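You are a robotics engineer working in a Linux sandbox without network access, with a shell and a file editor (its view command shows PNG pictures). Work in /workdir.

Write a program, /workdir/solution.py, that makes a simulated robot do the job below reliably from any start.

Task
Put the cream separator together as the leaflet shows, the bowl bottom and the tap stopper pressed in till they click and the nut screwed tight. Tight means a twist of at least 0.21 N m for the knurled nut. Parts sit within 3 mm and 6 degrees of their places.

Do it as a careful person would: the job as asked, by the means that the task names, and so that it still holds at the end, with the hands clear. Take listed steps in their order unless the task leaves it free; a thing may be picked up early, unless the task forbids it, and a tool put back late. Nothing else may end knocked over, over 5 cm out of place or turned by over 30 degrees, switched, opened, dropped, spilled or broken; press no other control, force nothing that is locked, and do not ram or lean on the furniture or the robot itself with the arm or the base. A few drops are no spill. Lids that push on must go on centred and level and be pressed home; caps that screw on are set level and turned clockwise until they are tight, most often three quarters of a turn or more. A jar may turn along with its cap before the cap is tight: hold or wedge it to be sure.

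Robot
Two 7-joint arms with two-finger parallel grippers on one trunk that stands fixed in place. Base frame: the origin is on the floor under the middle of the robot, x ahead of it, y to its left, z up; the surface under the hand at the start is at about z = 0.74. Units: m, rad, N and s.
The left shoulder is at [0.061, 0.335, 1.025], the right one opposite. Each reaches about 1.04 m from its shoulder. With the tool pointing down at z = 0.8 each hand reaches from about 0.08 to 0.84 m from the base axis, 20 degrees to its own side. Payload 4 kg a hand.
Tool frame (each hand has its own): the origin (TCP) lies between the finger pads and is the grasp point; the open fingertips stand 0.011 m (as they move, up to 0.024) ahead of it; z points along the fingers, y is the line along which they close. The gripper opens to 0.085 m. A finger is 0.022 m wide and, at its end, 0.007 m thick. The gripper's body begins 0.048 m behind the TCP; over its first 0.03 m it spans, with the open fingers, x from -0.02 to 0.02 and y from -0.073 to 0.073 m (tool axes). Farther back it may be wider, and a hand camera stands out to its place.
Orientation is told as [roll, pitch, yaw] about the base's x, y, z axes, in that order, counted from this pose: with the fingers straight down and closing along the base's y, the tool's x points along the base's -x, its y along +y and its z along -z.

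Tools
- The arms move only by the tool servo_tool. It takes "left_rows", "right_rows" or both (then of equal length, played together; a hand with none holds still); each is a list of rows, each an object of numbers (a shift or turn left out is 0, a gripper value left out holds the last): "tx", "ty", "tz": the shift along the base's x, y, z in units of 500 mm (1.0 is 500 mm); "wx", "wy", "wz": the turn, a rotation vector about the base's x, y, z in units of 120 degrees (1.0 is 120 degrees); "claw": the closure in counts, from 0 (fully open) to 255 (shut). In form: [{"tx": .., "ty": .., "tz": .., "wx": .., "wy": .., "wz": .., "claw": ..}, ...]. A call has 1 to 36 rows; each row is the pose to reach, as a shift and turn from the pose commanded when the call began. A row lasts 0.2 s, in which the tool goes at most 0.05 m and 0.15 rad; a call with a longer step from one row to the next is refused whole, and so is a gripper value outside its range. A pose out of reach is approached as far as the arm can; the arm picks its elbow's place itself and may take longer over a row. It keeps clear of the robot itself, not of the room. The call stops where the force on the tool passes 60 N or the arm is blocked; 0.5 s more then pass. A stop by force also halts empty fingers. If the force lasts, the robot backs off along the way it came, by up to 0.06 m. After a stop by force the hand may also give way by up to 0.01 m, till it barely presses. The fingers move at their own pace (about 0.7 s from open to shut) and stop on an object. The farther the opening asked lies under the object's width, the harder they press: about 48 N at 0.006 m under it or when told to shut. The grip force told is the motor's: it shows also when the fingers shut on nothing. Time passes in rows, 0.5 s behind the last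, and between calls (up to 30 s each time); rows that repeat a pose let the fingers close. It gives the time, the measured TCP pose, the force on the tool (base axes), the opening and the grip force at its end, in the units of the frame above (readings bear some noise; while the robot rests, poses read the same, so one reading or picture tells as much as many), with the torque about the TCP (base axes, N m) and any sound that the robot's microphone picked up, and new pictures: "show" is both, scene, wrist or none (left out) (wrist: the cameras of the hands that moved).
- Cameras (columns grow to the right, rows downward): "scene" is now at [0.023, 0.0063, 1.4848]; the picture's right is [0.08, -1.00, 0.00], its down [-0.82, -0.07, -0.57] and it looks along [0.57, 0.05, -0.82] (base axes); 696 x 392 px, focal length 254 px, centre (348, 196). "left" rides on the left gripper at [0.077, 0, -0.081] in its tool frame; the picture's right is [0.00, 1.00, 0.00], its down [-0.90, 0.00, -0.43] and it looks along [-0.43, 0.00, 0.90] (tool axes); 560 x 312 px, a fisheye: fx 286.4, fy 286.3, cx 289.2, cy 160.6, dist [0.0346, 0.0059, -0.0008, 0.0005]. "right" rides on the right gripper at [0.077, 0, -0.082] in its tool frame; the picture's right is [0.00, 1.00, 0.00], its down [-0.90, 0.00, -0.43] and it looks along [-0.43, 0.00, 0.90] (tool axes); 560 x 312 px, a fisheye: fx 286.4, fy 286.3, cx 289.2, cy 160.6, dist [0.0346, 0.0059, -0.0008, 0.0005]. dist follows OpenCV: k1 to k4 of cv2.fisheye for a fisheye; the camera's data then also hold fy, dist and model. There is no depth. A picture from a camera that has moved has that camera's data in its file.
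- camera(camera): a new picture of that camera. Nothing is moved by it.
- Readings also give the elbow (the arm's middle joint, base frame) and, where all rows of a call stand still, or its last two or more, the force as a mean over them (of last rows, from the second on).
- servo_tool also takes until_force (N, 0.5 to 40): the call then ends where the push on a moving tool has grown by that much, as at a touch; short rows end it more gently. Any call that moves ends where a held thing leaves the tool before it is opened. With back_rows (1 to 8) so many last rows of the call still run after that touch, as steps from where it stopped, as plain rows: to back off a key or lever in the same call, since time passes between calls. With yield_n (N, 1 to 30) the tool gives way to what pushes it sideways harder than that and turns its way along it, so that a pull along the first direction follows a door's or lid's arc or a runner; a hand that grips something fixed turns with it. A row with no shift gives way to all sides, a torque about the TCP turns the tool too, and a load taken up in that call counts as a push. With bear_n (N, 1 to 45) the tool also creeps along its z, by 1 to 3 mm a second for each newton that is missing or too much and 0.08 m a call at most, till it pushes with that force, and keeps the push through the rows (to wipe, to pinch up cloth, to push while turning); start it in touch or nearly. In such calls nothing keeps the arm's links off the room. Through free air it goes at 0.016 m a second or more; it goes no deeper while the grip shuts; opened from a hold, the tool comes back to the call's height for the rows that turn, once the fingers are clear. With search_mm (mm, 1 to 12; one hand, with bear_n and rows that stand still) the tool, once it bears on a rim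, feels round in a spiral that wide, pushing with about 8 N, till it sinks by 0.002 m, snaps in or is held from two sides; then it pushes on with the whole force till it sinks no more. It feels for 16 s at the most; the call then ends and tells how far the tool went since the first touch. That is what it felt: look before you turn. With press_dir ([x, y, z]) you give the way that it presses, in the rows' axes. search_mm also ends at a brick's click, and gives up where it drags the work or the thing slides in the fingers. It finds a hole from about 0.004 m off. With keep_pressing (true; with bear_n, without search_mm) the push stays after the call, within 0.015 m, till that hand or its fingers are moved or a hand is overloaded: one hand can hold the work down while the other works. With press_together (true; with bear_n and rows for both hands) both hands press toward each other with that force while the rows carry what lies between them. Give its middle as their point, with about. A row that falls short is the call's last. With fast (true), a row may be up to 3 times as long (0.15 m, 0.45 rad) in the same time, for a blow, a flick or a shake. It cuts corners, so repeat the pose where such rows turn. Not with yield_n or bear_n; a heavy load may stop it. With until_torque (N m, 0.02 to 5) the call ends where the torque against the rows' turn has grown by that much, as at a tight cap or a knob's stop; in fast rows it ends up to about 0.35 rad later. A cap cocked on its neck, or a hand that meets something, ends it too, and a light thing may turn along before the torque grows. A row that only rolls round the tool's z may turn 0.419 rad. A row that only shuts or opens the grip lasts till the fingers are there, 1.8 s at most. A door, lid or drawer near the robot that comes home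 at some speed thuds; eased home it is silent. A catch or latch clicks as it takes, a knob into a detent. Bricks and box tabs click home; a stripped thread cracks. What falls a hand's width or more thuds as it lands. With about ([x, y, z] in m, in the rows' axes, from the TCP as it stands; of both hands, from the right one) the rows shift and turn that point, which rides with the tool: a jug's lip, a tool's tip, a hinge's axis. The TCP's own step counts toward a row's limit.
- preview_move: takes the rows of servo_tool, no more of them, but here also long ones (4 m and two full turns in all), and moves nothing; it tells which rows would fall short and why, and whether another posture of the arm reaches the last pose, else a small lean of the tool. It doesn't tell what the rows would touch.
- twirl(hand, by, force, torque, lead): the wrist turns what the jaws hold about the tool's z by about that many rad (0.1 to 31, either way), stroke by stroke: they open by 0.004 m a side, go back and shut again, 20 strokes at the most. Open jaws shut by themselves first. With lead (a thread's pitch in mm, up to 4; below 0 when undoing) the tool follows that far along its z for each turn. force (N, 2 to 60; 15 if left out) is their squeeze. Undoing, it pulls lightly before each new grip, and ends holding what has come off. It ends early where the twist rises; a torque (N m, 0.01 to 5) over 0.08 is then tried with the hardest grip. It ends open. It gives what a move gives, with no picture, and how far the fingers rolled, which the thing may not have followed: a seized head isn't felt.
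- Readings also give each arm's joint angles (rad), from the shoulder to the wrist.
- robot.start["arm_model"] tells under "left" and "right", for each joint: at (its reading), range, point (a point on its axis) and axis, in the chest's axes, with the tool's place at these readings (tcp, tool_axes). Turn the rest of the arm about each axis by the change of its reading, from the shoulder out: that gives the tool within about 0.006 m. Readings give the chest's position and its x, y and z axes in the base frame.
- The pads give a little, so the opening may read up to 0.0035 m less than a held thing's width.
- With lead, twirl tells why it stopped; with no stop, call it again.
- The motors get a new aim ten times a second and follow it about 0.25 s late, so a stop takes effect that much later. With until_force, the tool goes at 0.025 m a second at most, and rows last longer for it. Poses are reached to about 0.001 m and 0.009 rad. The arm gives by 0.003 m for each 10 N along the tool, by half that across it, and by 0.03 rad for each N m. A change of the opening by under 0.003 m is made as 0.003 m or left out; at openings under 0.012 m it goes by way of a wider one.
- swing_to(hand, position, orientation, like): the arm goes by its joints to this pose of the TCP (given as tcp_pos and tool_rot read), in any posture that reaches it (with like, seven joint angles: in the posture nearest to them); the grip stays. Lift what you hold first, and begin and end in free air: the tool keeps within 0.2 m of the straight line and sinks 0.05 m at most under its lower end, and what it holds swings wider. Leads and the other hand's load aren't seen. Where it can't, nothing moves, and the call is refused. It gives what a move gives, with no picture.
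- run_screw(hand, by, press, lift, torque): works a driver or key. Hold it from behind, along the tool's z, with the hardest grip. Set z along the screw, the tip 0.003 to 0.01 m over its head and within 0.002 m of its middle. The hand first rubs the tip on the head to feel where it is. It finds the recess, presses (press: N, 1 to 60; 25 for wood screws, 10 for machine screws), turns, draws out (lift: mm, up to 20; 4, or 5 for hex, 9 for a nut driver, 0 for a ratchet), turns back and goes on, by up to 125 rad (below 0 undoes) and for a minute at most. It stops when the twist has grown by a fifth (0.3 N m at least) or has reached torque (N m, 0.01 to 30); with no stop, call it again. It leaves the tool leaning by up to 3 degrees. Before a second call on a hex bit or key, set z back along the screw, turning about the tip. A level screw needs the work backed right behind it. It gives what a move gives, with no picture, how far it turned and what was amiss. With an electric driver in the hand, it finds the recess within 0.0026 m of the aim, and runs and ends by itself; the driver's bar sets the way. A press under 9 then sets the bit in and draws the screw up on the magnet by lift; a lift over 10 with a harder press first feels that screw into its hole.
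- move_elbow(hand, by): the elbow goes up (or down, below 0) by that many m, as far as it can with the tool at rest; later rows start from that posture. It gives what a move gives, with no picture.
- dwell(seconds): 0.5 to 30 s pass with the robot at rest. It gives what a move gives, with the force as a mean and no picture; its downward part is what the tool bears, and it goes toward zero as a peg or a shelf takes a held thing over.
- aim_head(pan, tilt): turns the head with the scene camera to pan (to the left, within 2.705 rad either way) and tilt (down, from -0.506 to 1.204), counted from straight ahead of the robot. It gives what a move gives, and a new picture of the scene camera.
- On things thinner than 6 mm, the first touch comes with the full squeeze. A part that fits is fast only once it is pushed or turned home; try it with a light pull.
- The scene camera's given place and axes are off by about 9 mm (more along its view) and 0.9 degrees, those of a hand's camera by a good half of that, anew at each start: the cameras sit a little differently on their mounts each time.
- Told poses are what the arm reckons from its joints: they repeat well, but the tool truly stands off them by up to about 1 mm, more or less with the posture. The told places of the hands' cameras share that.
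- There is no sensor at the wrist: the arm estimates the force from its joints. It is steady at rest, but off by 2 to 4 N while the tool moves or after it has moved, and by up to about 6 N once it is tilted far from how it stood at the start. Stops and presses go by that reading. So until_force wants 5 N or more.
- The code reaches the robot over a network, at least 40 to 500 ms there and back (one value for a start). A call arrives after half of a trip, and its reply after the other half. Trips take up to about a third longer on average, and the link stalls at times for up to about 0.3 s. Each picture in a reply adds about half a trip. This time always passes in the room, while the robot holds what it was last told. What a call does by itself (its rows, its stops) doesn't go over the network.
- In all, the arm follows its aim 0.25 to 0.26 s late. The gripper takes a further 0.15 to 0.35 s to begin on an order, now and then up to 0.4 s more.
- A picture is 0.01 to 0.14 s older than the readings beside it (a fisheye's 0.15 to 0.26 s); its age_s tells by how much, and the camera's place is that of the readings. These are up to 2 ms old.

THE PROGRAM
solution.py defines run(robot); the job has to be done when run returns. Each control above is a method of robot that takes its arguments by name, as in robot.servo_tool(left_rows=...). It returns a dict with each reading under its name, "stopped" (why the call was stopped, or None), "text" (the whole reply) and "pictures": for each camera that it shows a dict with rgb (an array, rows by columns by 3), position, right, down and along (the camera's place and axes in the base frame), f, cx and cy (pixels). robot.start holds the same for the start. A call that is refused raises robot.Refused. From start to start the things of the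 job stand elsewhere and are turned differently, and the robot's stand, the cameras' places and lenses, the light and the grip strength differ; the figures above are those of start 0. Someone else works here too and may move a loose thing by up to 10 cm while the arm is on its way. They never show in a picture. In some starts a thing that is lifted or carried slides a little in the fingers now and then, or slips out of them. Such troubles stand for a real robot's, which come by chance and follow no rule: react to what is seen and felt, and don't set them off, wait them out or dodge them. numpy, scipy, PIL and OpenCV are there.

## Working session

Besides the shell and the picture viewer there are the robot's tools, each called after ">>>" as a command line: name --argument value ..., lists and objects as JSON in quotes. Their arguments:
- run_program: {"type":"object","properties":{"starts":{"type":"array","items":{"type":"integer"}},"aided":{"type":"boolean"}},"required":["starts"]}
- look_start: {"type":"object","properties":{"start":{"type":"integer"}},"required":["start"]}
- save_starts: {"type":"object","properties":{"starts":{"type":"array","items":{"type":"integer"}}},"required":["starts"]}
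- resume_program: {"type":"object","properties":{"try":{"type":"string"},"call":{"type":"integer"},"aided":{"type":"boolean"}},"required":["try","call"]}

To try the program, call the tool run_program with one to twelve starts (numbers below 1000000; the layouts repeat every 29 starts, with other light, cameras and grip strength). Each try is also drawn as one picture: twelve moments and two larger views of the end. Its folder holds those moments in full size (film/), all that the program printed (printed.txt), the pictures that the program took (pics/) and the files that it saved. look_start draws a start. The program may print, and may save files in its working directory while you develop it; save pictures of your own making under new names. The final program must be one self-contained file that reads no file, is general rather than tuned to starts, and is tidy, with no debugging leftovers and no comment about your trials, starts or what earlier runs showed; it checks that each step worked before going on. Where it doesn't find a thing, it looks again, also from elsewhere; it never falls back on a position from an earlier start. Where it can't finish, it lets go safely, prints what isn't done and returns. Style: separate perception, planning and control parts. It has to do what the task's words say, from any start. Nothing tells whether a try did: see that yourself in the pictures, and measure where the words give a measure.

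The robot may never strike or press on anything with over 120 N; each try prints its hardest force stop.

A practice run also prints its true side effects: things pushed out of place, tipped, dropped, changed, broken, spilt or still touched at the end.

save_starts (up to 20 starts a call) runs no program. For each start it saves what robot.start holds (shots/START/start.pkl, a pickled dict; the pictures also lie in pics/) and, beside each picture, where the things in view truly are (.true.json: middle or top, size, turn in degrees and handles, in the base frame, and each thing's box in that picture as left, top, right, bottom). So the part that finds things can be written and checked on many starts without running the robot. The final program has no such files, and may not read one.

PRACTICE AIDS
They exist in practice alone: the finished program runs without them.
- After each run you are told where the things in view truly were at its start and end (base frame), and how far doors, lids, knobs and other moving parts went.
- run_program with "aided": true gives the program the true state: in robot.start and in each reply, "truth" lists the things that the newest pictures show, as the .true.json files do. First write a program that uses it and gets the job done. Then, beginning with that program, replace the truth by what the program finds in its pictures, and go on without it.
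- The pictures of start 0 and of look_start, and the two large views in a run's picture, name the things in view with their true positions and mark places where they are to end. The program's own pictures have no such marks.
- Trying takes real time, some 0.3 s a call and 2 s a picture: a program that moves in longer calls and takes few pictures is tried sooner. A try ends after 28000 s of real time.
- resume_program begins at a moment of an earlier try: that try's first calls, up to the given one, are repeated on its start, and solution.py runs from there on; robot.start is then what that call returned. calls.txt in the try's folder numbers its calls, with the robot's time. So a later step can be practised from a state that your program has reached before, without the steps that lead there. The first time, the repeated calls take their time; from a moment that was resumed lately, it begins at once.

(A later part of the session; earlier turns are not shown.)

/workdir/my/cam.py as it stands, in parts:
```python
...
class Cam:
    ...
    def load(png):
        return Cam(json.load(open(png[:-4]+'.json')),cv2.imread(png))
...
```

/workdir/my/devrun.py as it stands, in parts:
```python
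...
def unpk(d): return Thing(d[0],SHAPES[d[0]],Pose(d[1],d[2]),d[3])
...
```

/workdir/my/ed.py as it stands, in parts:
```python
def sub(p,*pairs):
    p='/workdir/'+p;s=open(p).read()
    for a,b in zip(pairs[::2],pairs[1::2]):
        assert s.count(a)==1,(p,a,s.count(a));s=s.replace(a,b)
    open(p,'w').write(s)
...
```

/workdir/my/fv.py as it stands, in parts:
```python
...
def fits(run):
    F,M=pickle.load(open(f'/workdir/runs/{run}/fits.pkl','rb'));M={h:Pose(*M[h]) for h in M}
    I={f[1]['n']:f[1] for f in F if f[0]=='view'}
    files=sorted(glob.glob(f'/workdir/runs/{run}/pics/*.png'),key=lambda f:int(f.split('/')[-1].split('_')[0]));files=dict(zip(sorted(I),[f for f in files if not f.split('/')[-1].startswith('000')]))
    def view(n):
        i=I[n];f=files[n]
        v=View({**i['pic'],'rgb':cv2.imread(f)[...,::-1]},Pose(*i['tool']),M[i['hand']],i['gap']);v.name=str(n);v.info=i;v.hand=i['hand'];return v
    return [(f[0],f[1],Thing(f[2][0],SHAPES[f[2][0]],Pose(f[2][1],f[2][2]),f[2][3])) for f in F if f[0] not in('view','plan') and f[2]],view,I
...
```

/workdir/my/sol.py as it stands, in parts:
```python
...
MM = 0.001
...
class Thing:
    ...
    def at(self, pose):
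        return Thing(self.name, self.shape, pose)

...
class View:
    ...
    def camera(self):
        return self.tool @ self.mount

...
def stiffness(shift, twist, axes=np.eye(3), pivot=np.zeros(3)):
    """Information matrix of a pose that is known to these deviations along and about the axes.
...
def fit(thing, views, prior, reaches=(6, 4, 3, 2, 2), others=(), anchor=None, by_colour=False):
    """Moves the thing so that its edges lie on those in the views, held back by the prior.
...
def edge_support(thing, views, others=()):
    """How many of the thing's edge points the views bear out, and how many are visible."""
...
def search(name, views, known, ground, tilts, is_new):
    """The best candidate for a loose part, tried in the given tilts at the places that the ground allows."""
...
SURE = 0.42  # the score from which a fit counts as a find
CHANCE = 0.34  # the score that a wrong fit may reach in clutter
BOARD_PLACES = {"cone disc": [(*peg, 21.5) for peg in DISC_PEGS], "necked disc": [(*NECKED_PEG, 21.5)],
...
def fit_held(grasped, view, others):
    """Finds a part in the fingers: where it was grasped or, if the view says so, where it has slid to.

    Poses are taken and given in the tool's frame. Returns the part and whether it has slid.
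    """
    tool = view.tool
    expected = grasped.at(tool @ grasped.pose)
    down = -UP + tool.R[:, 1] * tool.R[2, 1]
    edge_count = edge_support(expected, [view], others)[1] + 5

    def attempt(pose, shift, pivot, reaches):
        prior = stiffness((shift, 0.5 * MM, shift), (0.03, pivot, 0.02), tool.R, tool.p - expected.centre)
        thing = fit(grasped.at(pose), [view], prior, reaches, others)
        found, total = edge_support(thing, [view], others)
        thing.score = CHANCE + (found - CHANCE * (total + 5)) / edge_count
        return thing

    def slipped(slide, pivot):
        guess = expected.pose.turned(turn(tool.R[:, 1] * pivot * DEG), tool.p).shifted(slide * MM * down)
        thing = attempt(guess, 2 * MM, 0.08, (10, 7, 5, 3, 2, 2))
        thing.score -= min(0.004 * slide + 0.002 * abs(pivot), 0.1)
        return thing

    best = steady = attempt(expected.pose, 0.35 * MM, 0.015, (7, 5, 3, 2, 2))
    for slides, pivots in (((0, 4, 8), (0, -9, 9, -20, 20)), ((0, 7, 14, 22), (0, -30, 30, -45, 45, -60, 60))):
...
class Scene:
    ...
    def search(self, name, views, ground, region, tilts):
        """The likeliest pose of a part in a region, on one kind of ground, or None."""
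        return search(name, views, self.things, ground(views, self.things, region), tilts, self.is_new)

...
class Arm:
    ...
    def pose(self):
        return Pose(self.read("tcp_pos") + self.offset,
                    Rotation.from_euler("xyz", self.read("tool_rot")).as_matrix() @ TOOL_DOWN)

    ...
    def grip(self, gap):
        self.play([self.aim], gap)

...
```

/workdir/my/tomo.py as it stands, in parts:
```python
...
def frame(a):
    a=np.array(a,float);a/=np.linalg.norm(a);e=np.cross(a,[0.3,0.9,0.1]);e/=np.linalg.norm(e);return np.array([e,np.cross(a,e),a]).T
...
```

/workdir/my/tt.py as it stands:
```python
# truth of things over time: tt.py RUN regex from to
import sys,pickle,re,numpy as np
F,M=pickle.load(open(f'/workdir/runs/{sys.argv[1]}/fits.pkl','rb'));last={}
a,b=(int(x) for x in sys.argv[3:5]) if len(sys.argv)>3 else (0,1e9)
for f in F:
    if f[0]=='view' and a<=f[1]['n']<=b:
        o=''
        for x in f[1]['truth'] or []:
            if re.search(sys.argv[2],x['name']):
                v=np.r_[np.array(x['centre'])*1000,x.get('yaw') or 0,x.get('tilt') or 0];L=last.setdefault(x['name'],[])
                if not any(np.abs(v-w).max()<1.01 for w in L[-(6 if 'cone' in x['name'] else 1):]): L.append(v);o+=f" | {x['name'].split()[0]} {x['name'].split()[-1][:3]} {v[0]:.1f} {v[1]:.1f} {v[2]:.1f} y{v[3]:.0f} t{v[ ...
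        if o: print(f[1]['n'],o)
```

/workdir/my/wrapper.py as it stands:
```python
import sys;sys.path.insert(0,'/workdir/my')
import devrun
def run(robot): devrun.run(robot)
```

>>> resume_program --try "020_start3" --call 432 --aided true

```text
start 3: the program ran to its end; ended at 917 s after 26 calls; force stops 0; side effects: none; picture: runs/021_start3/film.png
truly, at the start (base frame, m): rubber ring middle [0.671, -0.385, 0.762], turned -90.0 degrees; milk distributor middle [0.889, -0.034, 0.765], turned 171.0 degrees; cone disc middle [0.495, -0.205, 0.77], turned -90.0 degrees; cone disc middle [0.495, -0.295, 0.77], turned -90.0 degrees; cone disc middle [0.495, -0.385, 0.77], turned -90.0 degrees; cone disc middle [0.583, -0.205, 0.77], turned -90.0 degrees; cone disc middle [0.583, -0.295, 0.77], turned -90.0 degrees; cone disc middle [0.583, -0.385, 0.77], turned -90.0 degrees; necked disc middle [0.671, -0.295, 0.776], turned -90.0 degrees; bowl hood middle [0.814, -0.45, 0.776], turned 109.0 degrees; skim milk spout middle [0.878, 0.105, 0.774], turned -160.0 degrees; cream spout middle [0.557, 0.163, 0.758], turned 87.0 degrees; float chamber middle [0.52, 0.434, 0.76], turned 22.0 degrees; milk tank middle [0.758, 0.403, 0.786], turned 151.0 degrees; milk float middle [0.48, -0.106, 0.752], turned 166.0 degrees; bowl bottom middle [0.609, -0.124, 0.762], turned -99.0 degrees
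truly, at the end (base frame, m): bowl hood middle [0.675, 0.0, 0.878], turned 148.0 degrees; skim milk spout middle [0.675, 0.035, 0.865], turned -90.0 degrees; cream spout middle [0.654, 0.008, 0.91], turned -90.0 degrees; float chamber middle [0.52, 0.434, 0.76], turned 22.0 degrees; milk tank middle [0.758, 0.403, 0.786], turned 151.0 degrees; milk float middle [0.48, -0.106, 0.752], turned 166.0 degrees; bowl bottom middle [0.675, 0.0, 0.877], turned -106.0 degrees; knurled nut middle [0.675, 0.0, 0.915], turned -75.0 degrees; tap stopper middle [0.676, -0.471, 0.75], turned -83.0 degrees; separator crank middle [0.712, -0.103, 0.813], turned to -0.0 degrees (shut 0.0, open 360.0); drying board middle [0.627, -0.295, 0.76], turned -90.0 degrees
truly, parts that move: separator crank turns from 0 (shut) to 360 (open) degrees: -0 at the start, -0 to -0 on the way, -0 at the end
0 [618.6   4.4 952.8] [0.0, 0.6, 0.7] 0.0043 [('skim ', [0.675, 0.035, 0.865], -90.0, 0), ('cream', [0.654, 0.007, 0.928], -90.0, 0)]
1 [618.5   4.3 949.4] [-1.1, 0.3, 0.7] 0.0043 [('skim ', [0.675, 0.035, 0.865], -90.0, 0), ('cream', [0.654, 0.007, 0.924], -90.0, 0)]
2 [618.2   4.5 946. ] [-0.6, 0.9, 0.6] 0.0043 [('skim ', [0.675, 0.035, 0.865], -90.0, 0), ('cream', [0.653, 0.007, 0.921], -90.0, 0)]
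3 [618.8   4.4 943.6] [-0.1, 0.7, 0.6] 0.0043 [('skim ', [0.675, 0.035, 0.865], -90.0, 0), ('cream', [0.654, 0.007, 0.919], -90.0, 0)]
4 [618.6   4.4 940.4] [-0.5, 0.6, 1.2] 0.0043 [('skim ', [0.675, 0.035, 0.865], -90.0, 0), ('cream', [0.654, 0.007, 0.916], -90.0, 0)]
5 [618.5   4.5 937.4] [-0.6, 0.6, 1.7] 0.0043 [('skim ', [0.675, 0.035, 0.865], -90.0, 0), ('cream', [0.653, 0.007, 0.912], -90.0, 0)]
6 [618.3   4.2 935.2] [-0.5, 0.8, 2.1] 0.0043 [('skim ', [0.675, 0.035, 0.865], -90.0, 0), ('cream', [0.653, 0.008, 0.91], -90.0, 0)]
7 [619.3   4.6 934.9] [-0.6, 1.3, 5.8] 0.0043 [('skim ', [0.675, 0.035, 0.865], -90.0, 0), ('cream', [0.654, 0.007, 0.91], -90.0, 0)]
open [619.3   4.7 935.1] [-0.7, 1.1, 2.0] 0.0149 [('skim ', [0.675, 0.035, 0.865], -90.0, 0), ('cream', [0.654, 0.008, 0.91], -90.0, 0)]
up [619.2   4.4 941.3] [-0.5, 0.5, 0.6] 0.0149 [('skim ', [0.675, 0.035, 0.865], -90.0, 0), ('cream', [0.654, 0.008, 0.91], -90.0, 0)]
up [619.    3.7 951. ] [-0.2, 0.4, 0.2] 0.0149 [('skim ', [0.675, 0.035, 0.865], -90.0, 0), ('cream', [0.654, 0.008, 0.91], -90.0, 0)]
up [619.    4.  961.4] [0.1, -0.5, 0.2] 0.0149 [('skim ', [0.675, 0.035, 0.865], -90.0, 0), ('cream', [0.654, 0.008, 0.91], -90.0, 0)]
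up [619.    4.2 971.4] [0.1, -1.4, 1.1] 0.0149 [('skim ', [0.675, 0.035, 0.865], -90.0, 0), ('cream', [0.654, 0.008, 0.91], -90.0, 0)]
```

```bash
cd /workdir; cat > solution.py <<'E'
import numpy as np
def run(robot):
    def show(tag,r):
        p=robot.camera(camera='left')
        print(tag,np.round(np.array(r['left_tcp_pos'])*1000,1),r['left_force'],r['left_finger_gap'],[(x['name'][:5],x['centre'],x.get('yaw'),x.get('tilt')) for x in p['truth'] if 'spout' in x['name']])
    r=robot.servo_tool(left_rows=[{'tz':-0.0245*k/4/0.5} for k in (1,2,3,4)],until_force=8)
    show('down',r);print(r['text'])
    r=robot.servo_tool(left_rows=[{'claw':210}]);show('open',r)
    r=robot.servo_tool(left_rows=[{'tz':0.015*k/0.5} for k in (1,2,3)]);show('up',r)
E
```

```text
(no output)
```

>>> resume_program --try "020_start3" --call 432 --aided true

```text
start 3: the program ran to its end; ended at 909 s after 6 calls; force stops 0; side effects: none; picture: runs/022_start3/film.png
truly, at the start (base frame, m): rubber ring middle [0.671, -0.385, 0.762], turned -90.0 degrees; milk distributor middle [0.889, -0.034, 0.765], turned 171.0 degrees; cone disc middle [0.495, -0.205, 0.77], turned -90.0 degrees; cone disc middle [0.495, -0.295, 0.77], turned -90.0 degrees; cone disc middle [0.495, -0.385, 0.77], turned -90.0 degrees; cone disc middle [0.583, -0.205, 0.77], turned -90.0 degrees; cone disc middle [0.583, -0.295, 0.77], turned -90.0 degrees; cone disc middle [0.583, -0.385, 0.77], turned -90.0 degrees; necked disc middle [0.671, -0.295, 0.776], turned -90.0 degrees; bowl hood middle [0.814, -0.45, 0.776], turned 109.0 degrees; skim milk spout middle [0.878, 0.105, 0.774], turned -160.0 degrees; cream spout middle [0.557, 0.163, 0.758], turned 87.0 degrees; float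 chamber middle [0.52, 0.434, 0.76], turned 22.0 degrees; milk tank middle [0.758, 0.403, 0.786], turned 151.0 degrees; milk float middle [0.48, -0.106, 0.752], turned 166.0 degrees; bowl bottom middle [0.609, -0.124, 0.762], turned -99.0 degrees
truly, at the end (base frame, m): bowl hood middle [0.675, 0.0, 0.878], turned 148.0 degrees; skim milk spout middle [0.675, 0.035, 0.865], turned -90.0 degrees; cream spout middle [0.654, 0.007, 0.91], turned -90.0 degrees; float chamber middle [0.52, 0.434, 0.76], turned 22.0 degrees; milk tank middle [0.758, 0.403, 0.786], turned 151.0 degrees; milk float middle [0.48, -0.106, 0.752], turned 166.0 degrees; bowl bottom middle [0.675, 0.0, 0.877], turned -106.0 degrees; knurled nut middle [0.675, 0.0, 0.915], turned -75.0 degrees; tap stopper middle [0.676, -0.471, 0.75], turned -83.0 degrees; separator crank middle [0.712, -0.103, 0.813], turned to -0.0 degrees (shut 0.0, open 360.0); drying board middle [0.627, -0.295, 0.76], turned -90.0 degrees
truly, parts that move: separator crank turns from 0 (shut) to 360 (open) degrees: -0 at the start, -0 to -0 on the way, -0 at the end
down [618.6   4.2 934.9] [-1.2, 1.7, 7.3] 0.0043 [('skim ', [0.675, 0.035, 0.865], -90.0, 0), ('cream', [0.654, 0.007, 0.91], -90.0, 0)]
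time: 905.9
left_tcp_pos: [0.6186, 0.0042, 0.9349]
left_tool_rot: [-0.005, 0.004, 1.501]
left_force: [-1.2, 1.7, 7.3]
left_ft_torque: [-0.27, -0.23, 0.04]
left_finger_gap: 0.0043
left_grasp_force: 36.3
left_joint angles: [0.433, 0.93, -0.278, 0.771, 0.222, 1.454, 1.014]
left_elbow: [0.368, 0.194, 1.278]
right_tcp_pos: [0.4704, -0.499, 1.1392]
right_tool_rot: [0.003, 0.262, 3.14]
right_force: [-0.7, -1.8, 0.6]
right_ft_torque: [0.37, -0.23, 0.25]
right_finger_gap: 0.0853
right_grasp_force: 0.0
right_joint angles: [-0.471, 0.134, 0.003, 1.447, -0.119, 1.326, 0.487]
right_elbow: [0.1082, -0.3601, 1.4419]
left joints allow a turn about the tool's z of: [2.269, -4.363]
chest position: [-0.0003, -0.0001, 1.0249]
chest axes: [[1.0, 0.0, 0.0001], [0.0, 1.0, 0.0], [-0.0001, 0.0, 1.0]]
head pan, tilt: [0.113, 0.873]
open [618.5   4.3 934.9] [-0.3, 1.3, 2.4] 0.0149 [('skim ', [0.675, 0.035, 0.865], -90.0, 0), ('cream', [0.654, 0.007, 0.91], -90.0, 0)]
up [618.5   3.6 975.3] [0.7, -1.3, 1.9] 0.0149 [('skim ', [0.675, 0.035, 0.865], -90.0, 0), ('cream', [0.654, 0.007, 0.91], -90.0, 0)]
```

```bash
cd /workdir; cp my/wrapper.py solution.py; cd my; export OMP_NUM_THREADS=1 OPENBLAS_NUM_THREADS=1; python lg.py 020_start22 | tail -5 | cut -c1-2500; python tt.py 020_start22 'chamber|tank|float|stopper|spout' 480 900 | cut -c1-250 | head -40
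```

```text
15@469 PrT c0.4 l-0 h0.75 h0.67 |rests -1.1 |[ 0.4 0.4 -0.2] t1.5 yaw -0.0 s0.78
16@495 PlT c0.1 l0 h0.42 h0.41 |rests 0.2 |[-0. -0.1 -0.5] t0.3 yaw -0.0 s0.61
17@521 PrF c1.7 l105 PrF c1.7 l105 h0.66 h0.72 |rests -1.5 PrT c1.8 l-66 h0.69 h0.59 |rests 1.6 |[-0.1 -0.8 1. ] t0.5 yaw 0.0 s0.77 |pressed 20: 0.9 False |pressed 32: -0.1 True |[ 0.6 0. -0.6] t0.2 yaw 0.0 s0.80 |[ 0.3 -0.1 -0.1] t0.4 yaw -0.6 s0.70 |[-0.5 0.4 -0.1] t0.4 yaw -0.5 s0.43 |[3.1 4.5 1.6] t1.3 yaw 0.0 s0.69 |[ 0.2 -0.4 2.8] t1.2 yaw 0.0 s0.65 |Step 15: the float chamber has been shifted.@618 |ASIDE tap stopper 0s@618 PlF c1.6 l50 h0.63 <633 left> |Step 15: the tap stopper slipped out of the fingers.@634 |[-1.5 -2.5 3.3] t1.6 yaw -0.0 s0.49 |[-0.4 0.2 3.4] t1.0 yaw -0.0 s0.44 |Step 15: the float chamber does not sit right.@665 |Step 15: the float chamber is nowhere to be seen.@833 |Step 15: the float chamber is nowhere to be seen.@906 |Step 15: the float chamber is nowhere to be seen.@979 |Step 15: the float chamber is nowhere to be seen.@1052 |Step 15: the float chamber is nowhere to be seen.@1124 |Step 15: the float chamber is nowhere to be seen.@1197 |Step 15: the float chamber is nowhere to be seen.@1272 |Step 15: the float chamber is nowhere to be seen.@1344 |Step 15: the float chamber is nowhere to be seen.@1417 |Step 15: the float chamber is nowhere to be seen.@1489 |Step 15: the float chamber is nowhere to be seen.@1562 |Step 15: the float chamber is nowhere to be seen.@1635
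99@1636 |Not mounted: float chamber, milk float, milk tank, tap stopp@1637
99@1637
483  | skim spo 526.0 85.0 865.0 y-91 t0 | cream spo 505.0 58.0 910.0 y-90 t0 | float cha 527.0 51.0 941.0 y23 t0 | milk tan 596.0 436.0 786.0 y0 t0 | milk flo 678.0 -50.0 797.0 y-151 t0
486  | milk flo 525.0 50.0 965.0 y-137 t1
492  | milk flo 525.0 50.0 944.0 y-137 t0
509  | milk tan 596.0 436.0 831.0 y-1 t0
512  | milk tan 524.0 50.0 1020.0 y-37 t0
518  | milk tan 525.0 50.0 1000.0 y-37 t0
631  | float cha 525.0 50.0 941.0 y23 t0 | milk tan 525.0 50.0 1044.0 y-37 t0
638  | milk tan 623.0 257.0 786.0 y165 t0
```

```bash
cd /workdir/my; export OMP_NUM_THREADS=1 OPENBLAS_NUM_THREADS=1; python lg.py 020_start16 | cut -c1-2200 | sed -n '2,4p;18,30p'; python tt.py 020_start16 'ring' 0 400 | cut -c1-250 | head -30
```

```text
0@72 PlT c2.5 l-66 h0.56 h0.62 |rests 1.6 |[-0.5 0.1 1.7] t0.2 yaw 0.0 s0.70 |pressed 20: -1.8 True |[ 0.1 -0.3 0.2] t0.1 yaw 0.0 s0.76
1@115 PrT c2.2 l-42 h0.54 h0.61 |rests 3.6 |[-3.2 -0.1 0.3] t0.2 yaw -0.0 s0.54 |[-3.2 -0.1 2. ] t3.2 yaw -0.0 s0.62 |Step 2: the rubber ring does not sit right.@148 |ASIDE None 14s@154 |Step 2: no grip on the rubber ring has room.@157 |ASIDE None 13s@157 |Step 2: no grip on the rubber ring has room.@164 |ASIDE None 14s@164 PlT c5.7 l-42 |Step 2: the arm was stopped on its way.@177 |Step 2: no grip on the rubber ring has room.@182 |ASIDE None 16s@182 |Step 2: no grip on the rubber ring has room.@188 |ASIDE None 14s@188 |Step 2: no grip on the rubber ring has room.@194 |ASIDE None 13s@194 |Step 2: no grip on the rubber ring has room.@197 |ASIDE None 11s@197 |Step 2: no grip on the rubber ring has room.@200 |ASIDE None 12s@200 |Step 2: no grip on the rubber ring has room.@207 |ASIDE None 12s@207 |Step 2: no grip on the rubber ring has room.@214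 |ASIDE None 15s@214 PlT c4.0 l-42 h0.42SLID h0.07 |rests 2.6 |[-2.6 -3.5 2.7] t2.0 yaw 0.0 s0.59 |[-2.6 -3.4 2.6] t2.6 yaw 0.0 s0.64 |Step 2: the rubber ring does not sit right.@250 |ASIDE None 14s@256 PrF c6.3 l-55 PrF c6.3 l-55 h0.72SLID h0.70 |rests -3.0 PrT c3.4 l-42 h0.65 h0.63 |rests 3.7 |[-1. -0.3 0.1] t0.4 yaw 0.0 s0.65
2@324 PlT c1.5 l-40 h0.63 h0.62 |rests 0.4 |[0.2 0.2 1. ] t0.6 yaw 0.0 s0.62
16@677 PlT c0.7 l12 h0.55SLID h0.49 |rests 0.5 |[-0. -0.6 -0.4] t0.3 yaw 0.0 s0.55
17@701 PrF c0.5 l-90 PrF c0.5 l-90 h0.61 h0.66 |rests -0.4 PrT c3.9 l66 h0.68 h0.65 |rests 2.1 |[ 0.3 -0.3 0.7] t0.1 yaw 0.0 s0.77 |pressed 20: 0.2 True |[ 0.3 0.3 -0.4] t0.3 yaw 0.0 s0.76 |[-0.1 -0.6 0.1] t0.4 yaw 0.2 s0.60 |[-0.2 0.3 -0. ] t0.3 yaw 0.5 s0.11 |[-0.1 0.4 0. ] t0.5 yaw 0.3 s0.69 |[ 4.1 -0.5 2.1] t0.8 yaw -0.0 s0.60 |[ 4.1 -0.5 2.1] t0.8 yaw -0.0 s0.60 |Step 15: the float chamber has been shifted.@797 |ASIDE tap stopper 0s@797 PlF c1.8 l40 h0.67 <811 left> |Step 15: the tap stopper slipped out of the fingers.@812 |[-0.2 0.1 0.1] t0.4 yaw 0.0 s0.59 |[-0. -0.6 -0.1] t0.1 yaw 0.1 s0.66 |[-0.2 0.3 -0. ] t0.2 yaw 0.6 s0.36 |[0.2 0.6 0.1] t1.0 yaw 0.5 s0.73 |[ 0.2 -0.3 -0. ] t0.2 yaw 0.0 s0.54 |[-0.2 0.5 13.9] t0.1 yaw 0.0 s0.24 |[-0.2 0.5 14.3] t0.2 yaw 0.0 s0.26 |Step 16: the milk float does not sit right.@864 |Step 16: the milk float is nowhere to be seen.@1038 |Step 16: the milk float is nowhere to be seen.@1111 |Step 16: the milk float is nowhere to be seen.@1184 |Step 16: the milk float is nowhere to be seen.@1257 |Step 16: the milk float is nowhere to be seen.@1330 |Step 16: the milk float is nowhere to be seen.@1403 |Step 16: the milk float is nowhere to be seen.@1482 |Step 16: the milk float is nowhere to be seen.@1555 |Step 16: the milk float is nowhere to be seen.@1628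 |Step 16: the milk float is nowhere to be seen.@1707 |ASIDE milk tank 0s@1745 |Step 16: the milk tank is not where it was.@1748
99@1749 |Not mounted: milk float, milk tank, tap stopper.@1750
99@1750
7  | rubber rin 571.0 -285.0 762.0 y-90 t0
129  | rubber rin 570.0 -281.0 808.0 y-84 t1
132  | rubber rin 571.0 99.0 864.0 y-9 t3
138  | rubber rin 572.0 100.0 847.0 y-9 t4
230  | rubber rin 572.0 103.0 891.0 y-9 t3
234  | rubber rin 573.0 97.0 875.0 y-145 t16
240  | rubber rin 572.0 96.0 847.0 y-146 t4
273  | rubber rin 571.0 94.0 893.0 y-142 t4
277  | rubber rin 570.0 -427.0 773.0 y70 t15
284  | rubber rin 570.0 -425.0 742.0 y70 t0
309  | rubber rin 567.0 -427.0 787.0 y75 t0
314  | rubber rin 573.0 100.0 864.0 y27 t1
320  | rubber rin 575.0 100.0 845.0 y27 t0
```

```bash
cd /workdir/my; export OMP_NUM_THREADS=1 OPENBLAS_NUM_THREADS=1; python lg.py 020_start16 115 150; python fv.py 020_start16 3 124 129 132 230 234 314; cat hd.py | head -40
```

```text
116 t238 l13 p[469.8 500.4 1139.4] F[0.5 -1.2 1. ] g84.7
117 t240 swing_to left p[469.9 500. 1139.5] F[0.6 -1.4 0. ] g84.7
118 t243 r9 p[582.8 -285.8 918.3] F[-1.6 -1.6 -1.3] g85.3
  rest cone disc True s0.70 p[483.2 -284.8 761.5] d[0.2 0. 0. ] t0.0
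  rest necked disc True s0.75 p[571. -195.  761.5] d[-0. 0. 0.] t0.0
  rest rubber ring True s0.66 p[571.2 -285.  760. ] d[0.2 0.1 0. ] t0.0
  plan rubber ring right finalTrue c2.2 lean-42 tilt42/42 drop4 h0.6 1s
121 t249 r8 p[554.4 -280.4 863.7] F[0.5 -2.6 0.7] g15.3
122 t251 r5 {until_force: 16.0} p[537.5 -276.9 831.3] F[1.1 -4.1 2.8] g15.3
  rest cone disc True s0.67 p[483. -284.8 761.5] d[-0.2 0.1 -0.1] t0.0
  rest necked disc True s0.74 p[571. -195.3 761.6] d[-0. -0.2 0.1] t0.0
  rest rubber ring True s0.67 p[570.9 -285.  759.9] d[-0.3 -0. -0.1] t0.0
125 t255 r4 {until_force: 10.0} p[536.9 -276.6 785.2] F[1. -1.2 1.7] g15.3
126 t256 r1 p[536.9 -276.6 786.4] F[2.2 -1.8 1.3] g5.1
127 t258 r3 {until_force: 18.0} p[537. -276.6 831.4] F[1.3 -2.1 0.2] g5.1
  held rubber ring s0.54 d[0.4 -0.1 0.2] r[-1.7 -0.2 -0.8]
130 t266 r24 p[557.8 69.1 888.1] F[0. -1.1 -0.7] g5.1
  held rubber ring s0.61 d[0.4 0.2 0.2] r[-0.5 1.6 -1.3]
133 t268 r1 p[557.5 69.9 889.1] F[1.7 -0.6 -0.4] g5.1
134 t269 r3 {until_force: 8.0} p[557.9 68.8 872.6] F[2.6 -2.4 0. ] g5.1
##  rubber ring: rests 3.6 mm over its place
135 t271 r1 p[557.9 68.8 872.6] F[2.6 -2.4 0.1] g15.0
136 t272 r3 p[557.6 69.4 917.7] F[1.  0. -0.4] g15.0
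139 t277 r16 p[557.5 70. 954.6] F[-2. -2.2 -0.9] g85.3
##  rubber ring: seen at [-3.2 -0.1 0.3] tilt 0.2 yaw -0.0 score 0.54
142 t283 r19 p[573.3 93. 959.2] F[-1.2 -0.1 -0.4] g85.3
146 t290 r18 p[570.9 98.5 956.4] F[-1.1 0.5 -0.5] g85.3
147 t293 r15 p[570.3 102.6 959.3] F[-1.  1.1 -0.9] g85.3
##  rubber ring: seen at [-3.2 -0.1 2. ] tilt 3.2 yaw -0.0 score 0.62
## Step 2: the rubber ring does not sit right.
150 t299 r13 p[558.2 69. 954.7] F[-0.6 -1.5 0. ] g85.3
# in-hand fits against truth
from fv import *
def tpose(x):
    return x
if __name__=='__main__':
  for run in sys.argv[2:]:
    F,M=pickle.load(open(f'/workdir/runs/{run}/fits.pkl','rb'));I={f[1]['n']:f[1] for f in F if f[0]=='view'}
    for f in F:
        if f[0]=='held' and re.search(sys.argv[1],f[2][0]) if (re:=__import__('re')) else 0:
            i=I[f[1][0]];t=Thing(f[2][0],SHAPES[f[2][0]],Pose(f[2][1],f[2][2]),f[2][3]);tool=Pose(*i['tool']);g=tool@Pose(f[3][1],f[3][2])
            T=[x for x in i['truth'] or [] if x['name']==t.name]
            o=f"{run} {f[1][0]} {t.name} s{t.score:.2f} tilt {t.pose.tilt/DEG:.1f} (grasped {g.tilt/DEG:.1f})"
            if T:
                x=min(T,key=lambda x:np.linalg.norm(t.centre-x['centre']));o+=f" true tilt {x.get('tilt')} err(tool) {np.round((t.centre-x['centre'])@tool.R*1000,1)} gr {np.round((g.place(t.shape.centre)-x['centre'])@tool.R*1000,1)}"
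            print(o)
```

View /workdir/my/a.png

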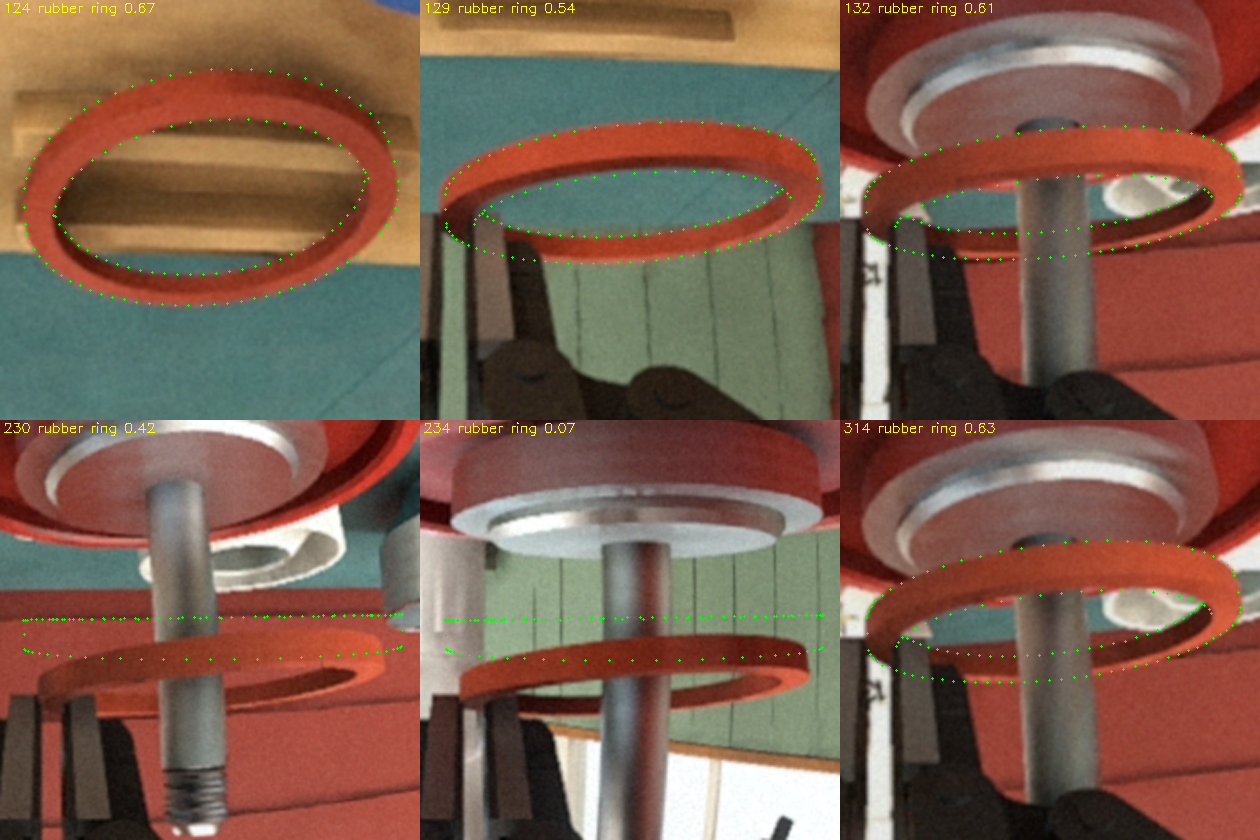

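```bash
cd /workdir/my; export OMP_NUM_THREADS=1 OPENBLAS_NUM_THREADS=1; python hd.py ring $(cd ../runs; ls -d 018* 019* 020*); for r in $(cd ../runs; ls -d 018* 019* 020*); do echo -n "$r "; python lg.py $r | grep '^1@' | cut -c1-130; done
```

```text
018_start1 126 rubber ring s0.68 tilt 1.1 (grasped 0.0) true tilt 1 err(tool) [-1.2  0.2  1.6] gr [-1.9 -0.3  2.6]
018_start1 129 rubber ring s0.60 tilt 0.3 (grasped 1.1) true tilt 0 err(tool) [-1.1  0.5  1.5] gr [-1.8 -0.   2.5]
018_start12 127 rubber ring s0.69 tilt 0.5 (grasped 0.1) true tilt 1 err(tool) [0.3 0.2 2.1] gr [-0.2  0.2  2.3]
018_start12 130 rubber ring s0.60 tilt 0.5 (grasped 0.6) true tilt 1 err(tool) [-0.3  1.5  1.3] gr [-0.7  1.5  1.5]
018_start14 186 rubber ring s0.68 tilt 0.3 (grasped 0.1) true tilt 0 err(tool) [-0.3  0.2 -0.1] gr [-0.9  0.1 -0.1]
018_start14 189 rubber ring s0.63 tilt 0.5 (grasped 0.2) true tilt 0 err(tool) [ 0.3  1.2 -0.1] gr [-0.5  1.   0. ]
018_start2 192 rubber ring s0.69 tilt 0.2 (grasped 0.1) true tilt 0 err(tool) [-1.4  0.2  0.8] gr [-2.5 -0.3  1.3]
018_start2 195 rubber ring s0.54 tilt 0.4 (grasped 0.5) true tilt 0 err(tool) [-0.6  0.4  0.6] gr [-2.  -0.2  1.2]
019_start13 145 rubber ring s0.63 tilt 0.4 (grasped 0.0) true tilt 0 err(tool) [ 0.5 -0.1 -0.7] gr [ 0.2  0.2 -0.7]
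019_start13 148 rubber ring s0.68 tilt 0.3 (grasped 0.3) true tilt 0 err(tool) [-0.   0.6 -0.1] gr [-0.2  0.9 -0. ]
019_start16 159 rubber ring s0.63 tilt 0.4 (grasped 0.1) true tilt 0 err(tool) [-1.  -0.   0.4] gr [-1.   0.2  0. ]
019_start16 162 rubber ring s0.64 tilt 0.3 (grasped 0.3) true tilt 0 err(tool) [-0.7 -0.2  0.5] gr [-0.8  0.   0.3]
019_start17 339 rubber ring s0.65 tilt 2.3 (grasped 0.0) true tilt 3 err(tool) [ 0.  -0.8  0.7] gr [ 1.1 -1.4  1.6]
019_start17 342 rubber ring s0.48 tilt 1.1 (grasped 2.2) true tilt 1 err(tool) [ 1.3 -0.6  0.2] gr [ 2.  -0.8  0.6]
019_start18 128 rubber ring s0.65 tilt 0.7 (grasped 0.0) true tilt 0 err(tool) [ 0.9  0.3 -0.3] gr [ 1.5  0.6 -0.3]
019_start18 131 rubber ring s0.70 tilt 0.3 (grasped 0.4) true tilt 0 err(tool) [ 0.5 -0.1  0.4] gr [ 1.8  0.2 -0.4]
019_start19 131 rubber ring s0.49 tilt 1.0 (grasped 0.1) true tilt 2 err(tool) [0.1 0.1 0.6] gr [0.3 0.1 0.8]
019_start19 134 rubber ring s0.49 tilt 0.3 (grasped 0.9) true tilt 2 err(tool) [0.1 0.1 0.6] gr [0.4 0.  0.7]
019_start20 283 rubber ring s0.62 tilt 0.7 (grasped 0.0) true tilt 1 err(tool) [-0.7 -0.1  1.2] gr [-1.2  0.2  1.7]
019_start20 286 rubber ring s0.62 tilt 0.0 (grasped 0.5) true tilt 0 err(tool) [-1.1  0.1  0.9] gr [-1.4  0.4  1.3]
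019_start21 127 rubber ring s0.64 tilt 0.3 (grasped 0.0) true tilt 0 err(tool) [-0.5  0.2  1. ] gr [-1.8  0.   1.2]
019_start21 130 rubber ring s0.63 tilt 0.3 (grasped 0.2) true tilt 0 err(tool) [-0.5 -0.2  1.5] gr [-1.9 -0.4  1.7]
020_start15 162 rubber ring s0.48 tilt 0.5 (grasped 0.1) true tilt 1 err(tool) [-1.1  0.4  1.5] gr [-2.   0.3  1.9]
020_start15 166 rubber ring s0.62 tilt 0.9 (grasped 0.7) true tilt 1 err(tool) [-1.2  0.7  1.5] gr [-2.   0.3  2.2]
020_start16 129 rubber ring s0.54 tilt 0.8 (grasped 0.0) true tilt 1 err(tool) [-1.7  1.3  2.6] gr [-2.5  0.8  3.4]
020_start16 132 rubber ring s0.61 tilt 2.3 (grasped 0.9) true tilt 3 err(tool) [-1.5  1.5  2.1] gr [-3.3  1.4  2.5]
020_start16 230 rubber ring s0.42 tilt 12.8 (grasped 8.7) true tilt 3 err(tool) [13.3 -2.3 -2.6] gr [-1.8 -1.9 -2.3]
020_start16 234 rubber ring s0.07 tilt 0.6 (grasped 0.6) true tilt 16 err(tool) [13.3 -2.6 -1.4] gr [13.4 -2.6 -1.5]
020_start16 273 rubber ring s0.72 tilt 3.4 (grasped 4.3) true tilt 4 err(tool) [-0.9  1.6  1.7] gr [-0.4  0.8  2.3]
020_start16 277 rubber ring s0.70 tilt 14.8 (grasped 14.9) true tilt 15 err(tool) [-1.   1.   1.8] gr [-1.   1.1  1.7]
020_start16 309 rubber ring s0.65 tilt 0.2 (grasped 0.1) true tilt 0 err(tool) [-1.2 -0.1  0.9] gr [-2.4 -0.7  1.4]
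020_start16 314 rubber ring s0.63 tilt 0.5 (grasped 0.3) true tilt 1 err(tool) [-1.3  0.5  1. ] gr [-3.  -0.1  1.4]
020_start20 131 rubber ring s0.57 tilt 0.1 (grasped 0.0) true tilt 1 err(tool) [-1.  -0.5  1.9] gr [-1.9 -0.5  2.2]
020_start20 134 rubber ring s0.60 tilt 0.4 (grasped 0.3) true tilt 1 err(tool) [-1.  -0.3  1.7] gr [-1.9 -0.3  2. ]
020_start21 160 rubber ring s0.71 tilt 0.5 (grasped 0.0) true tilt 1 err(tool) [-0.9 -0.8  1.2] gr [-1.2 -0.6  1.5]
020_start21 163 rubber ring s0.63 tilt 0.3 (grasped 0.6) true tilt 0 err(tool) [-0.9 -0.6  1.2] gr [-1.1 -0.5  1.4]
020_start22 127 rubber ring s0.66 tilt 1.1 (grasped 0.0) true tilt 1 err(tool) [-1.2  0.   1.9] gr [-1.7  0.4  2.7]
020_start22 130 rubber ring s0.74 tilt 0.2 (grasped 1.1) true tilt 0 err(tool) [-0.7 -0.9  1.8] gr [-1.2 -0.5  2.5]
020_start23 127 rubber ring s0.64 tilt 0.9 (grasped 0.0) true tilt 2 err(tool) [ 1.  -0.6 -1.1] gr [ 1.8 -0.7 -1.1]
020_start23 130 rubber ring s0.61 tilt 1.5 (grasped 0.9) true tilt 2 err(tool) [ 0.6 -1.2  0.8] gr [ 2.1 -0.7 -0.7]
020_start24 129 rubber ring s0.75 tilt 1.2 (grasped 0.2) true tilt 2 err(tool) [0.  0.4 0.6] gr [0.9 0.2 0.9]
020_start24 132 rubber ring s0.59 tilt 1.0 (grasped 1.6) true tilt 0 err(tool) [-0.1  0.1  1.2] gr [0.3 0.3 1.3]
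020_start3 129 rubber ring s0.66 tilt 0.9 (grasped 0.0) true tilt 1 err(tool) [ 0.  -0.1  0.5] gr [0.1 0.  0.7]
020_start3 133 rubber ring s0.68 tilt 0.5 (grasped 0.9) true tilt 1 err(tool) [0.4 1.  1. ] gr [0.5 1.1 1.3]
018_start1 1@113 PrT c1.4 l-42 h0.68 h0.60 |rests 3.9 |[ 0.2 -0.6 -0.2] t0.1 yaw -0.0 s0.69
018_start12 1@113 PrT c1.5 l-42 h0.69 h0.60 |rests 3.5 |[-0.7 -0. -0.2] t1.2 yaw -0.0 s0.62
018_start14 1@171 PrT c1.4 l-42 h0.68 h0.63 |rests 3.6 |[ 0.1 0.3 -0.2] t0.3 yaw -0.0 s0.63
018_start2 1@178 PrT c1.5 l-42 h0.69 h0.54 |rests 3.5 |[-0.5 -0.5 0.2] t0.8 yaw 0.0 s0.70
019_start13 1@111 PrT c1.3 l-42 |Step 2: the tap stopper is not where it was.@117 PrT c1.4 l-42 h0.63 h0.68 |rests 4.2 |[-0.4 0.4 -0.2] t0.4 y
019_start15 019_start16 1@145 PrT c1.5 l-42 h0.63 h0.64 |rests 3.8 |[-0.1 -0.9 -0.1] t0.9 yaw -0.0 s0.68
019_start17 1@326 PrT c1.3 l-42 h0.65 h0.48 |rests 3.2 |[-0.6 -0.2 -0.2] t1.9 yaw -0.0 s0.54
019_start18 1@113 PrT c1.4 l-42 h0.65 h0.70SLID |rests 3.7 |[ 0.3 -0.1 0.3] t0.9 yaw -0.0 s0.76
019_start19 1@117 PrT c1.3 l-42 h0.49 h0.49 |rests 3.8 |[ 0.6 -0.5 0.4] t0.9 yaw -0.0 s0.70
019_start20 1@269 PrT c1.3 l-42 h0.62 h0.62 |rests 3.9 |[-0.3 -0.5 0.1] t1.7 yaw -0.0 s0.57
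019_start21 1@114 PrT c1.3 l-42 h0.64 h0.63 |rests 4.0 |[-0.6 0.7 0.8] t2.5 yaw -0.0 s0.62
020_start15 1@149 PrT c1.9 l-42 h0.48 h0.62 |rests 4.4 |[-1. -0.2 -0.3] t1.9 yaw -0.0 s0.57
020_start16 1@115 PrT c2.2 l-42 h0.54 h0.61 |rests 3.6 |[-3.2 -0.1 0.3] t0.2 yaw -0.0 s0.54 |[-3.2 -0.1 2. ] t3.2 yaw -0.0 s0.62 |Step 2: the 
020_start20 1@117 PrT c2.0 l-42 h0.57 h0.60 |rests 3.3 |[-0. -0.8 0.5] t1.6 yaw 0.0 s0.57
020_start21 1@147 PrT c2.0 l-42 h0.71 h0.63 |rests 3.9 |[-0. -0.5 0.5] t1.5 yaw 0.0 s0.63
020_start22 1@113 PrT c2.0 l-42 h0.66 h0.74 |rests 3.7 |[ 0. -0.6 -0.1] t0.6 yaw -0.0 s0.77
020_start23 1@113 PrT c2.1 l-42 h0.64 h0.61SLID |rests 4.3 |[ 0.5 -0.8 0.4] t1.2 yaw -0.0 s0.71
020_start24 1@115 PrT c2.3 l-42 h0.75 h0.59 |rests 3.4 |[0.1 0. 0.2] t1.6 yaw 0.0 s0.68
020_start3 1@115 PrT c2.1 l-42 h0.66 h0.68 |rests 3.2 |[-0.2 0.3 -0.9] t0.8 yaw 0.0 s0.71
```

```bash
cd /workdir/my; rm -rf src_v3; cp -r ../src src_v3; cat ed.py; cat t14.py t15.py | head -80
```

```text
def sub(p,*pairs):
    p='/workdir/'+p;s=open(p).read()
    for a,b in zip(pairs[::2],pairs[1::2]):
        assert s.count(a)==1,(p,a,s.count(a));s=s.replace(a,b)
    open(p,'w').write(s)
def between(p,a,b,new):
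    p='/workdir/'+p;s=open(p).read();i=s.index(a);j=s.index(b,i) if b else len(s)
    open(p,'w').write(s[:i]+new+s[j:])
from fv import *
import devrun
def helds(run):
    F,view,I=fits(run);R,M=pickle.load(open(f'/workdir/runs/{run}/fits.pkl','rb'))
    return {f[1][0]:(devrun.unpk(f[3]),devrun.unpk(f[2])) for f in R if f[0]=='held'},view
if __name__=='__main__':
  ims=[]
  for a in sys.argv[1:]:
    run,n=a.split(':');n=int(n);H,view=helds(run);v=view(n);g=H[n][0];e=g.at(v.tool@g.pose)
    print(a,edge_support(e,[v]),colour_support(e,[v]),'fitted',edge_support(H[n][1],[v]),colour_support(H[n][1],[v]))
    for T in([],[e]): ims.append(draw(v,T,crop=(e.centre,min(e.shape.radius*1.1,0.045)),size=400,text=a))
  mont(ims,'/workdir/my/a.png',4)
# refit all in-hand views with the current code, against truth
from t14 import *
def one(run):
    F,view,I=fits(run);R,M=pickle.load(open(f'/workdir/runs/{run}/fits.pkl','rb'));out=[];things=[]
    for f in R:
        if f[0]=='plan': things=[devrun.unpk(t) for t in f[3] if not(t[0]==f[2][0] and np.allclose(t[1],f[2][1])) and t[0]!='board']
        if f[0]=='held':
            n=f[1][0];v=view(n);g=devrun.unpk(f[3]);r,sl=fit_held(g,v,things);t=r.at(v.tool@r.pose);e=g.at(v.tool@g.pose)
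            T=[x for x in I[n]['truth'] or [] if x['name']==t.name and 'spout' not in t.name];err=''
            if T:
                x=min(T,key=lambda x:np.linalg.norm(t.centre-x['centre']));E=np.linalg.norm(t.centre-x['centre'])*1000;err=f"e{E:.1f}/g{np.linalg.norm(e.centre-x['centre'])*1000:.1f} t{t.pose.tilt/DEG:.0f}/{x.get('tilt')}"
            d=offset_of(r.pose,g.pose,g.pose.local(np.zeros(3)))
            if sl or r.score<0.45 or (T and E>2): out.append(f"{run} {n} {t.name} s{r.score:.2f}(was {f[2][3]:.2f}) {'SLID' if sl else ''} d{np.linalg.norm(d[:3])*1000:.1f} r{d[4]/DEG:.1f} {err}")
    print('\n'.join(out),flush=True)
if __name__=='__main__':
    import multiprocessing as mp;cv2.setNumThreads(1)
    with mp.Pool(2) as p:p.map(one,sys.argv[1:],1)
```

```bash
cd /workdir/my; export OMP_NUM_THREADS=1 OPENBLAS_NUM_THREADS=1; python - <<'E'
from ed import *
sub('src/d_tracking.py','''    Poses are taken and given in the tool's frame. Returns the part and whether it has slid.
    """
    tool = view.tool
''','''    A part that is gripped by its wall may also have swivelled about the grip.
    Poses are taken and given in the tool's frame. Returns the part and whether it has slid.
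    """
    tool = view.tool
''','''    edge_count = edge_support(expected, [view], others)[1] + 5

    def attempt(pose, shift, pivot, reaches):
        prior = stiffness((shift, 0.5 * MM, shift), (0.03, pivot, 0.02), tool.R, tool.p - expected.centre)
        thing = fit(grasped.at(pose), [view], prior, reaches, others)
''','''    edge_count = edge_support(expected, [view], others)[1] + 5
    wall = expected.pose.p - grasped.pose.p[1] * tool.R[:, 1]
    swivel = SWIVEL * np.r_[np.cross(expected.pose.axis, expected.centre - wall), expected.pose.axis]

    def attempt(pose, shift, pivot, reaches):
        prior = stiffness((shift, 0.5 * MM, shift), (0.03, pivot, 0.02), tool.R, tool.p - expected.centre)
        prior = np.linalg.inv(np.linalg.inv(prior) + np.outer(swivel, swivel))
        thing = fit(grasped.at(pose), [view], prior, reaches, others)
''','CHANCE = 0.34 ','SWIVEL = 0.06\nCHANCE = 0.34 ')
E
../build.sh; cat > t19.py <<'E'
from t14 import *
import sol
def one(run):
    F,view,I=fits(run);R,M=pickle.load(open(f'/workdir/runs/{run}/fits.pkl','rb'));out=[];cnt={}
    for f in R:
        if f[0]=='held' and re.search(sys.argv[1],f[2][0]):
            n=f[1][0];v=view(n);g=devrun.unpk(f[3]);things=[devrun.unpk(t) for t in f[4]] if len(f)>4 else []
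            T=[x for x in I[n]['truth'] or [] if x['name']==g.name]
            cnt[g.name]=cnt.get(g.name,0)+1
            if not T or cnt[g.name]>2: continue
            row=[]
            for sw in SW:
                sol.SWIVEL=sw;r,sl=fit_held(g,v,things);t=r.at(v.tool@r.pose);x=T[0]
                e=(t.centre-x['centre'])*1000;row.append((np.hypot(*e[:2]),r.score,sl))
            out.append((run,n,g.name,row));print(run,n,g.name,' '.join(f'e{a:.1f} s{b:.2f}{"S" if c else " "}' for a,b,c in row),flush=True)
    return out
import re
SW=(1e-4,0.04,0.08,0.15)
if __name__=='__main__':
    import multiprocessing as mp;cv2.setNumThreads(1)
    with mp.Pool(2) as p:O=sum(p.map(one,sys.argv[2:],1),[])
    for name in {o[2] for o in O}:
        A=np.array([o[3] for o in O if o[2]==name],float);print(name,len(A),'rms',np.round(np.sqrt((A[...,0]**2).mean(0)),2),'max',A[...,0].max(0),'score',np.round(A[...,1].mean(0)*100))
E
time python t19.py 'ring|chamber' $(cd ../runs; ls -d 018* 019* 020*) | grep -v chamber.e
```

```text
018_start12 127 rubber ring e1.2 s0.70  e0.7 s0.71  e0.4 s0.71  e0.3 s0.72 
018_start1 126 rubber ring e2.0 s0.69  e1.4 s0.75  e1.1 s0.75  e1.0 s0.75 
018_start12 130 rubber ring e1.9 s0.61  e1.5 s0.62  e1.3 s0.63  e1.3 s0.64 
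018_start1 129 rubber ring e1.9 s0.61  e1.4 s0.66  e1.1 s0.67  e1.0 s0.66 
018_start14 186 rubber ring e0.2 s0.69  e0.2 s0.68  e0.3 s0.67  e0.3 s0.66 
018_start14 189 rubber ring e1.3 s0.64  e1.3 s0.64  e1.4 s0.64  e1.4 s0.63 
018_start2 192 rubber ring e1.6 s0.70  e0.9 s0.71  e0.6 s0.71  e0.4 s0.71 
018_start2 195 rubber ring e1.0 s0.54  e0.3 s0.59  e0.4 s0.59  e0.6 s0.58 
019_start13 145 rubber ring e0.9 s0.63  e1.0 s0.63  e1.1 s0.62  e1.1 s0.62 
019_start13 148 rubber ring e0.6 s0.68  e0.7 s0.68  e0.7 s0.68  e0.7 s0.67 
019_start16 159 rubber ring e1.0 s0.63  e1.0 s0.64  e1.0 s0.64  e1.1 s0.64 
019_start16 162 rubber ring e0.8 s0.64  e0.9 s0.64  e0.9 s0.64  e0.9 s0.64 
019_start17 339 rubber ring e0.9 s0.65  e1.1 s0.65  e1.2 s0.66  e1.2 s0.64 
019_start17 342 rubber ring e1.1 s0.48  e0.7 s0.50  e0.9 s0.52  e1.0 s0.52 
019_start18 128 rubber ring e0.9 s0.65  e0.5 s0.70  e0.3 s0.72  e0.2 s0.72 
019_start18 131 rubber ring e0.2 s0.70S e0.6 s0.65  e0.2 s0.68  e0.2 s0.69 
019_start19 131 rubber ring e0.3 s0.49  e0.9 s0.50  e1.3 s0.52  e1.5 s0.52 
019_start19 134 rubber ring e0.4 s0.49  e0.9 s0.52  e1.3 s0.53  e1.3 s0.53 
019_start20 283 rubber ring e1.3 s0.62  e0.8 s0.62  e0.5 s0.61  e0.5 s0.61 
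019_start20 286 rubber ring e1.4 s0.62  e1.1 s0.63  e1.0 s0.63  e0.9 s0.62 
019_start21 127 rubber ring e1.1 s0.65  e0.4 s0.66  e0.0 s0.65  e0.2 s0.64 
019_start21 130 rubber ring e1.3 s0.63  e0.7 s0.65  e0.5 s0.65  e0.5 s0.63 
020_start15 162 rubber ring e1.8 s0.48  e1.2 s0.54  e0.7 s0.59  e0.6 s0.58 
020_start16 129 rubber ring e3.2 s0.54  e2.4 s0.62  e2.0 s0.64  e1.8 s0.66 
020_start15 166 rubber ring e2.0 s0.62  e1.3 s0.66  e0.7 s0.67  e0.5 s0.67 
020_start16 132 rubber ring e2.9 s0.62  e2.3 s0.64  e2.0 s0.65  e1.8 s0.65 
020_start20 131 rubber ring e2.1 s0.57  e1.3 s0.59  e0.9 s0.58  e0.7 s0.57 
020_start21 160 rubber ring e1.6 s0.71  e1.4 s0.71  e1.2 s0.70  e1.2 s0.70 
020_start20 134 rubber ring e1.9 s0.59  e1.3 s0.62  e1.1 s0.64  e0.9 s0.64 
020_start21 163 rubber ring e1.6 s0.63  e1.4 s0.62  e1.2 s0.63  e1.1 s0.63 
020_start22 127 rubber ring e2.1 s0.66  e1.6 s0.73  e1.2 s0.69  e1.0 s0.70 
020_start23 127 rubber ring e1.6 s0.64  e1.3 s0.64  e1.1 s0.65  e1.1 s0.65 
020_start22 130 rubber ring e1.9 s0.74  e1.3 s0.76  e1.0 s0.77  e0.8 s0.77 
020_start23 130 rubber ring e1.2 s0.61S e1.3 s0.60S e1.6 s0.62S e1.7 s0.60S
020_start24 129 rubber ring e0.5 s0.75  e0.8 s0.76  e1.0 s0.75  e1.1 s0.75 
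020_start3 129 rubber ring e0.3 s0.66  e0.3 s0.66  e0.3 s0.66  e0.3 s0.66 
020_start24 132 rubber ring e0.9 s0.59  e1.2 s0.58  e1.7 s0.57  e2.0 s0.57 
020_start3 133 rubber ring e1.0 s0.68  e1.0 s0.68  e1.0 s0.68  e1.0 s0.67 
float chamber 34 rms [1.06 1.12 1.13 1.13] max [2.137 2.217 2.233 2.234] score [60. 59. 58. 58.]
rubber ring 38 rms [1.49 1.16 1.06 1.04] max [3.241 2.416 1.982 1.962] score [63. 64. 65. 65.]
real	0m55.865s
user	1m48.758s
sys	0m0.361s
```

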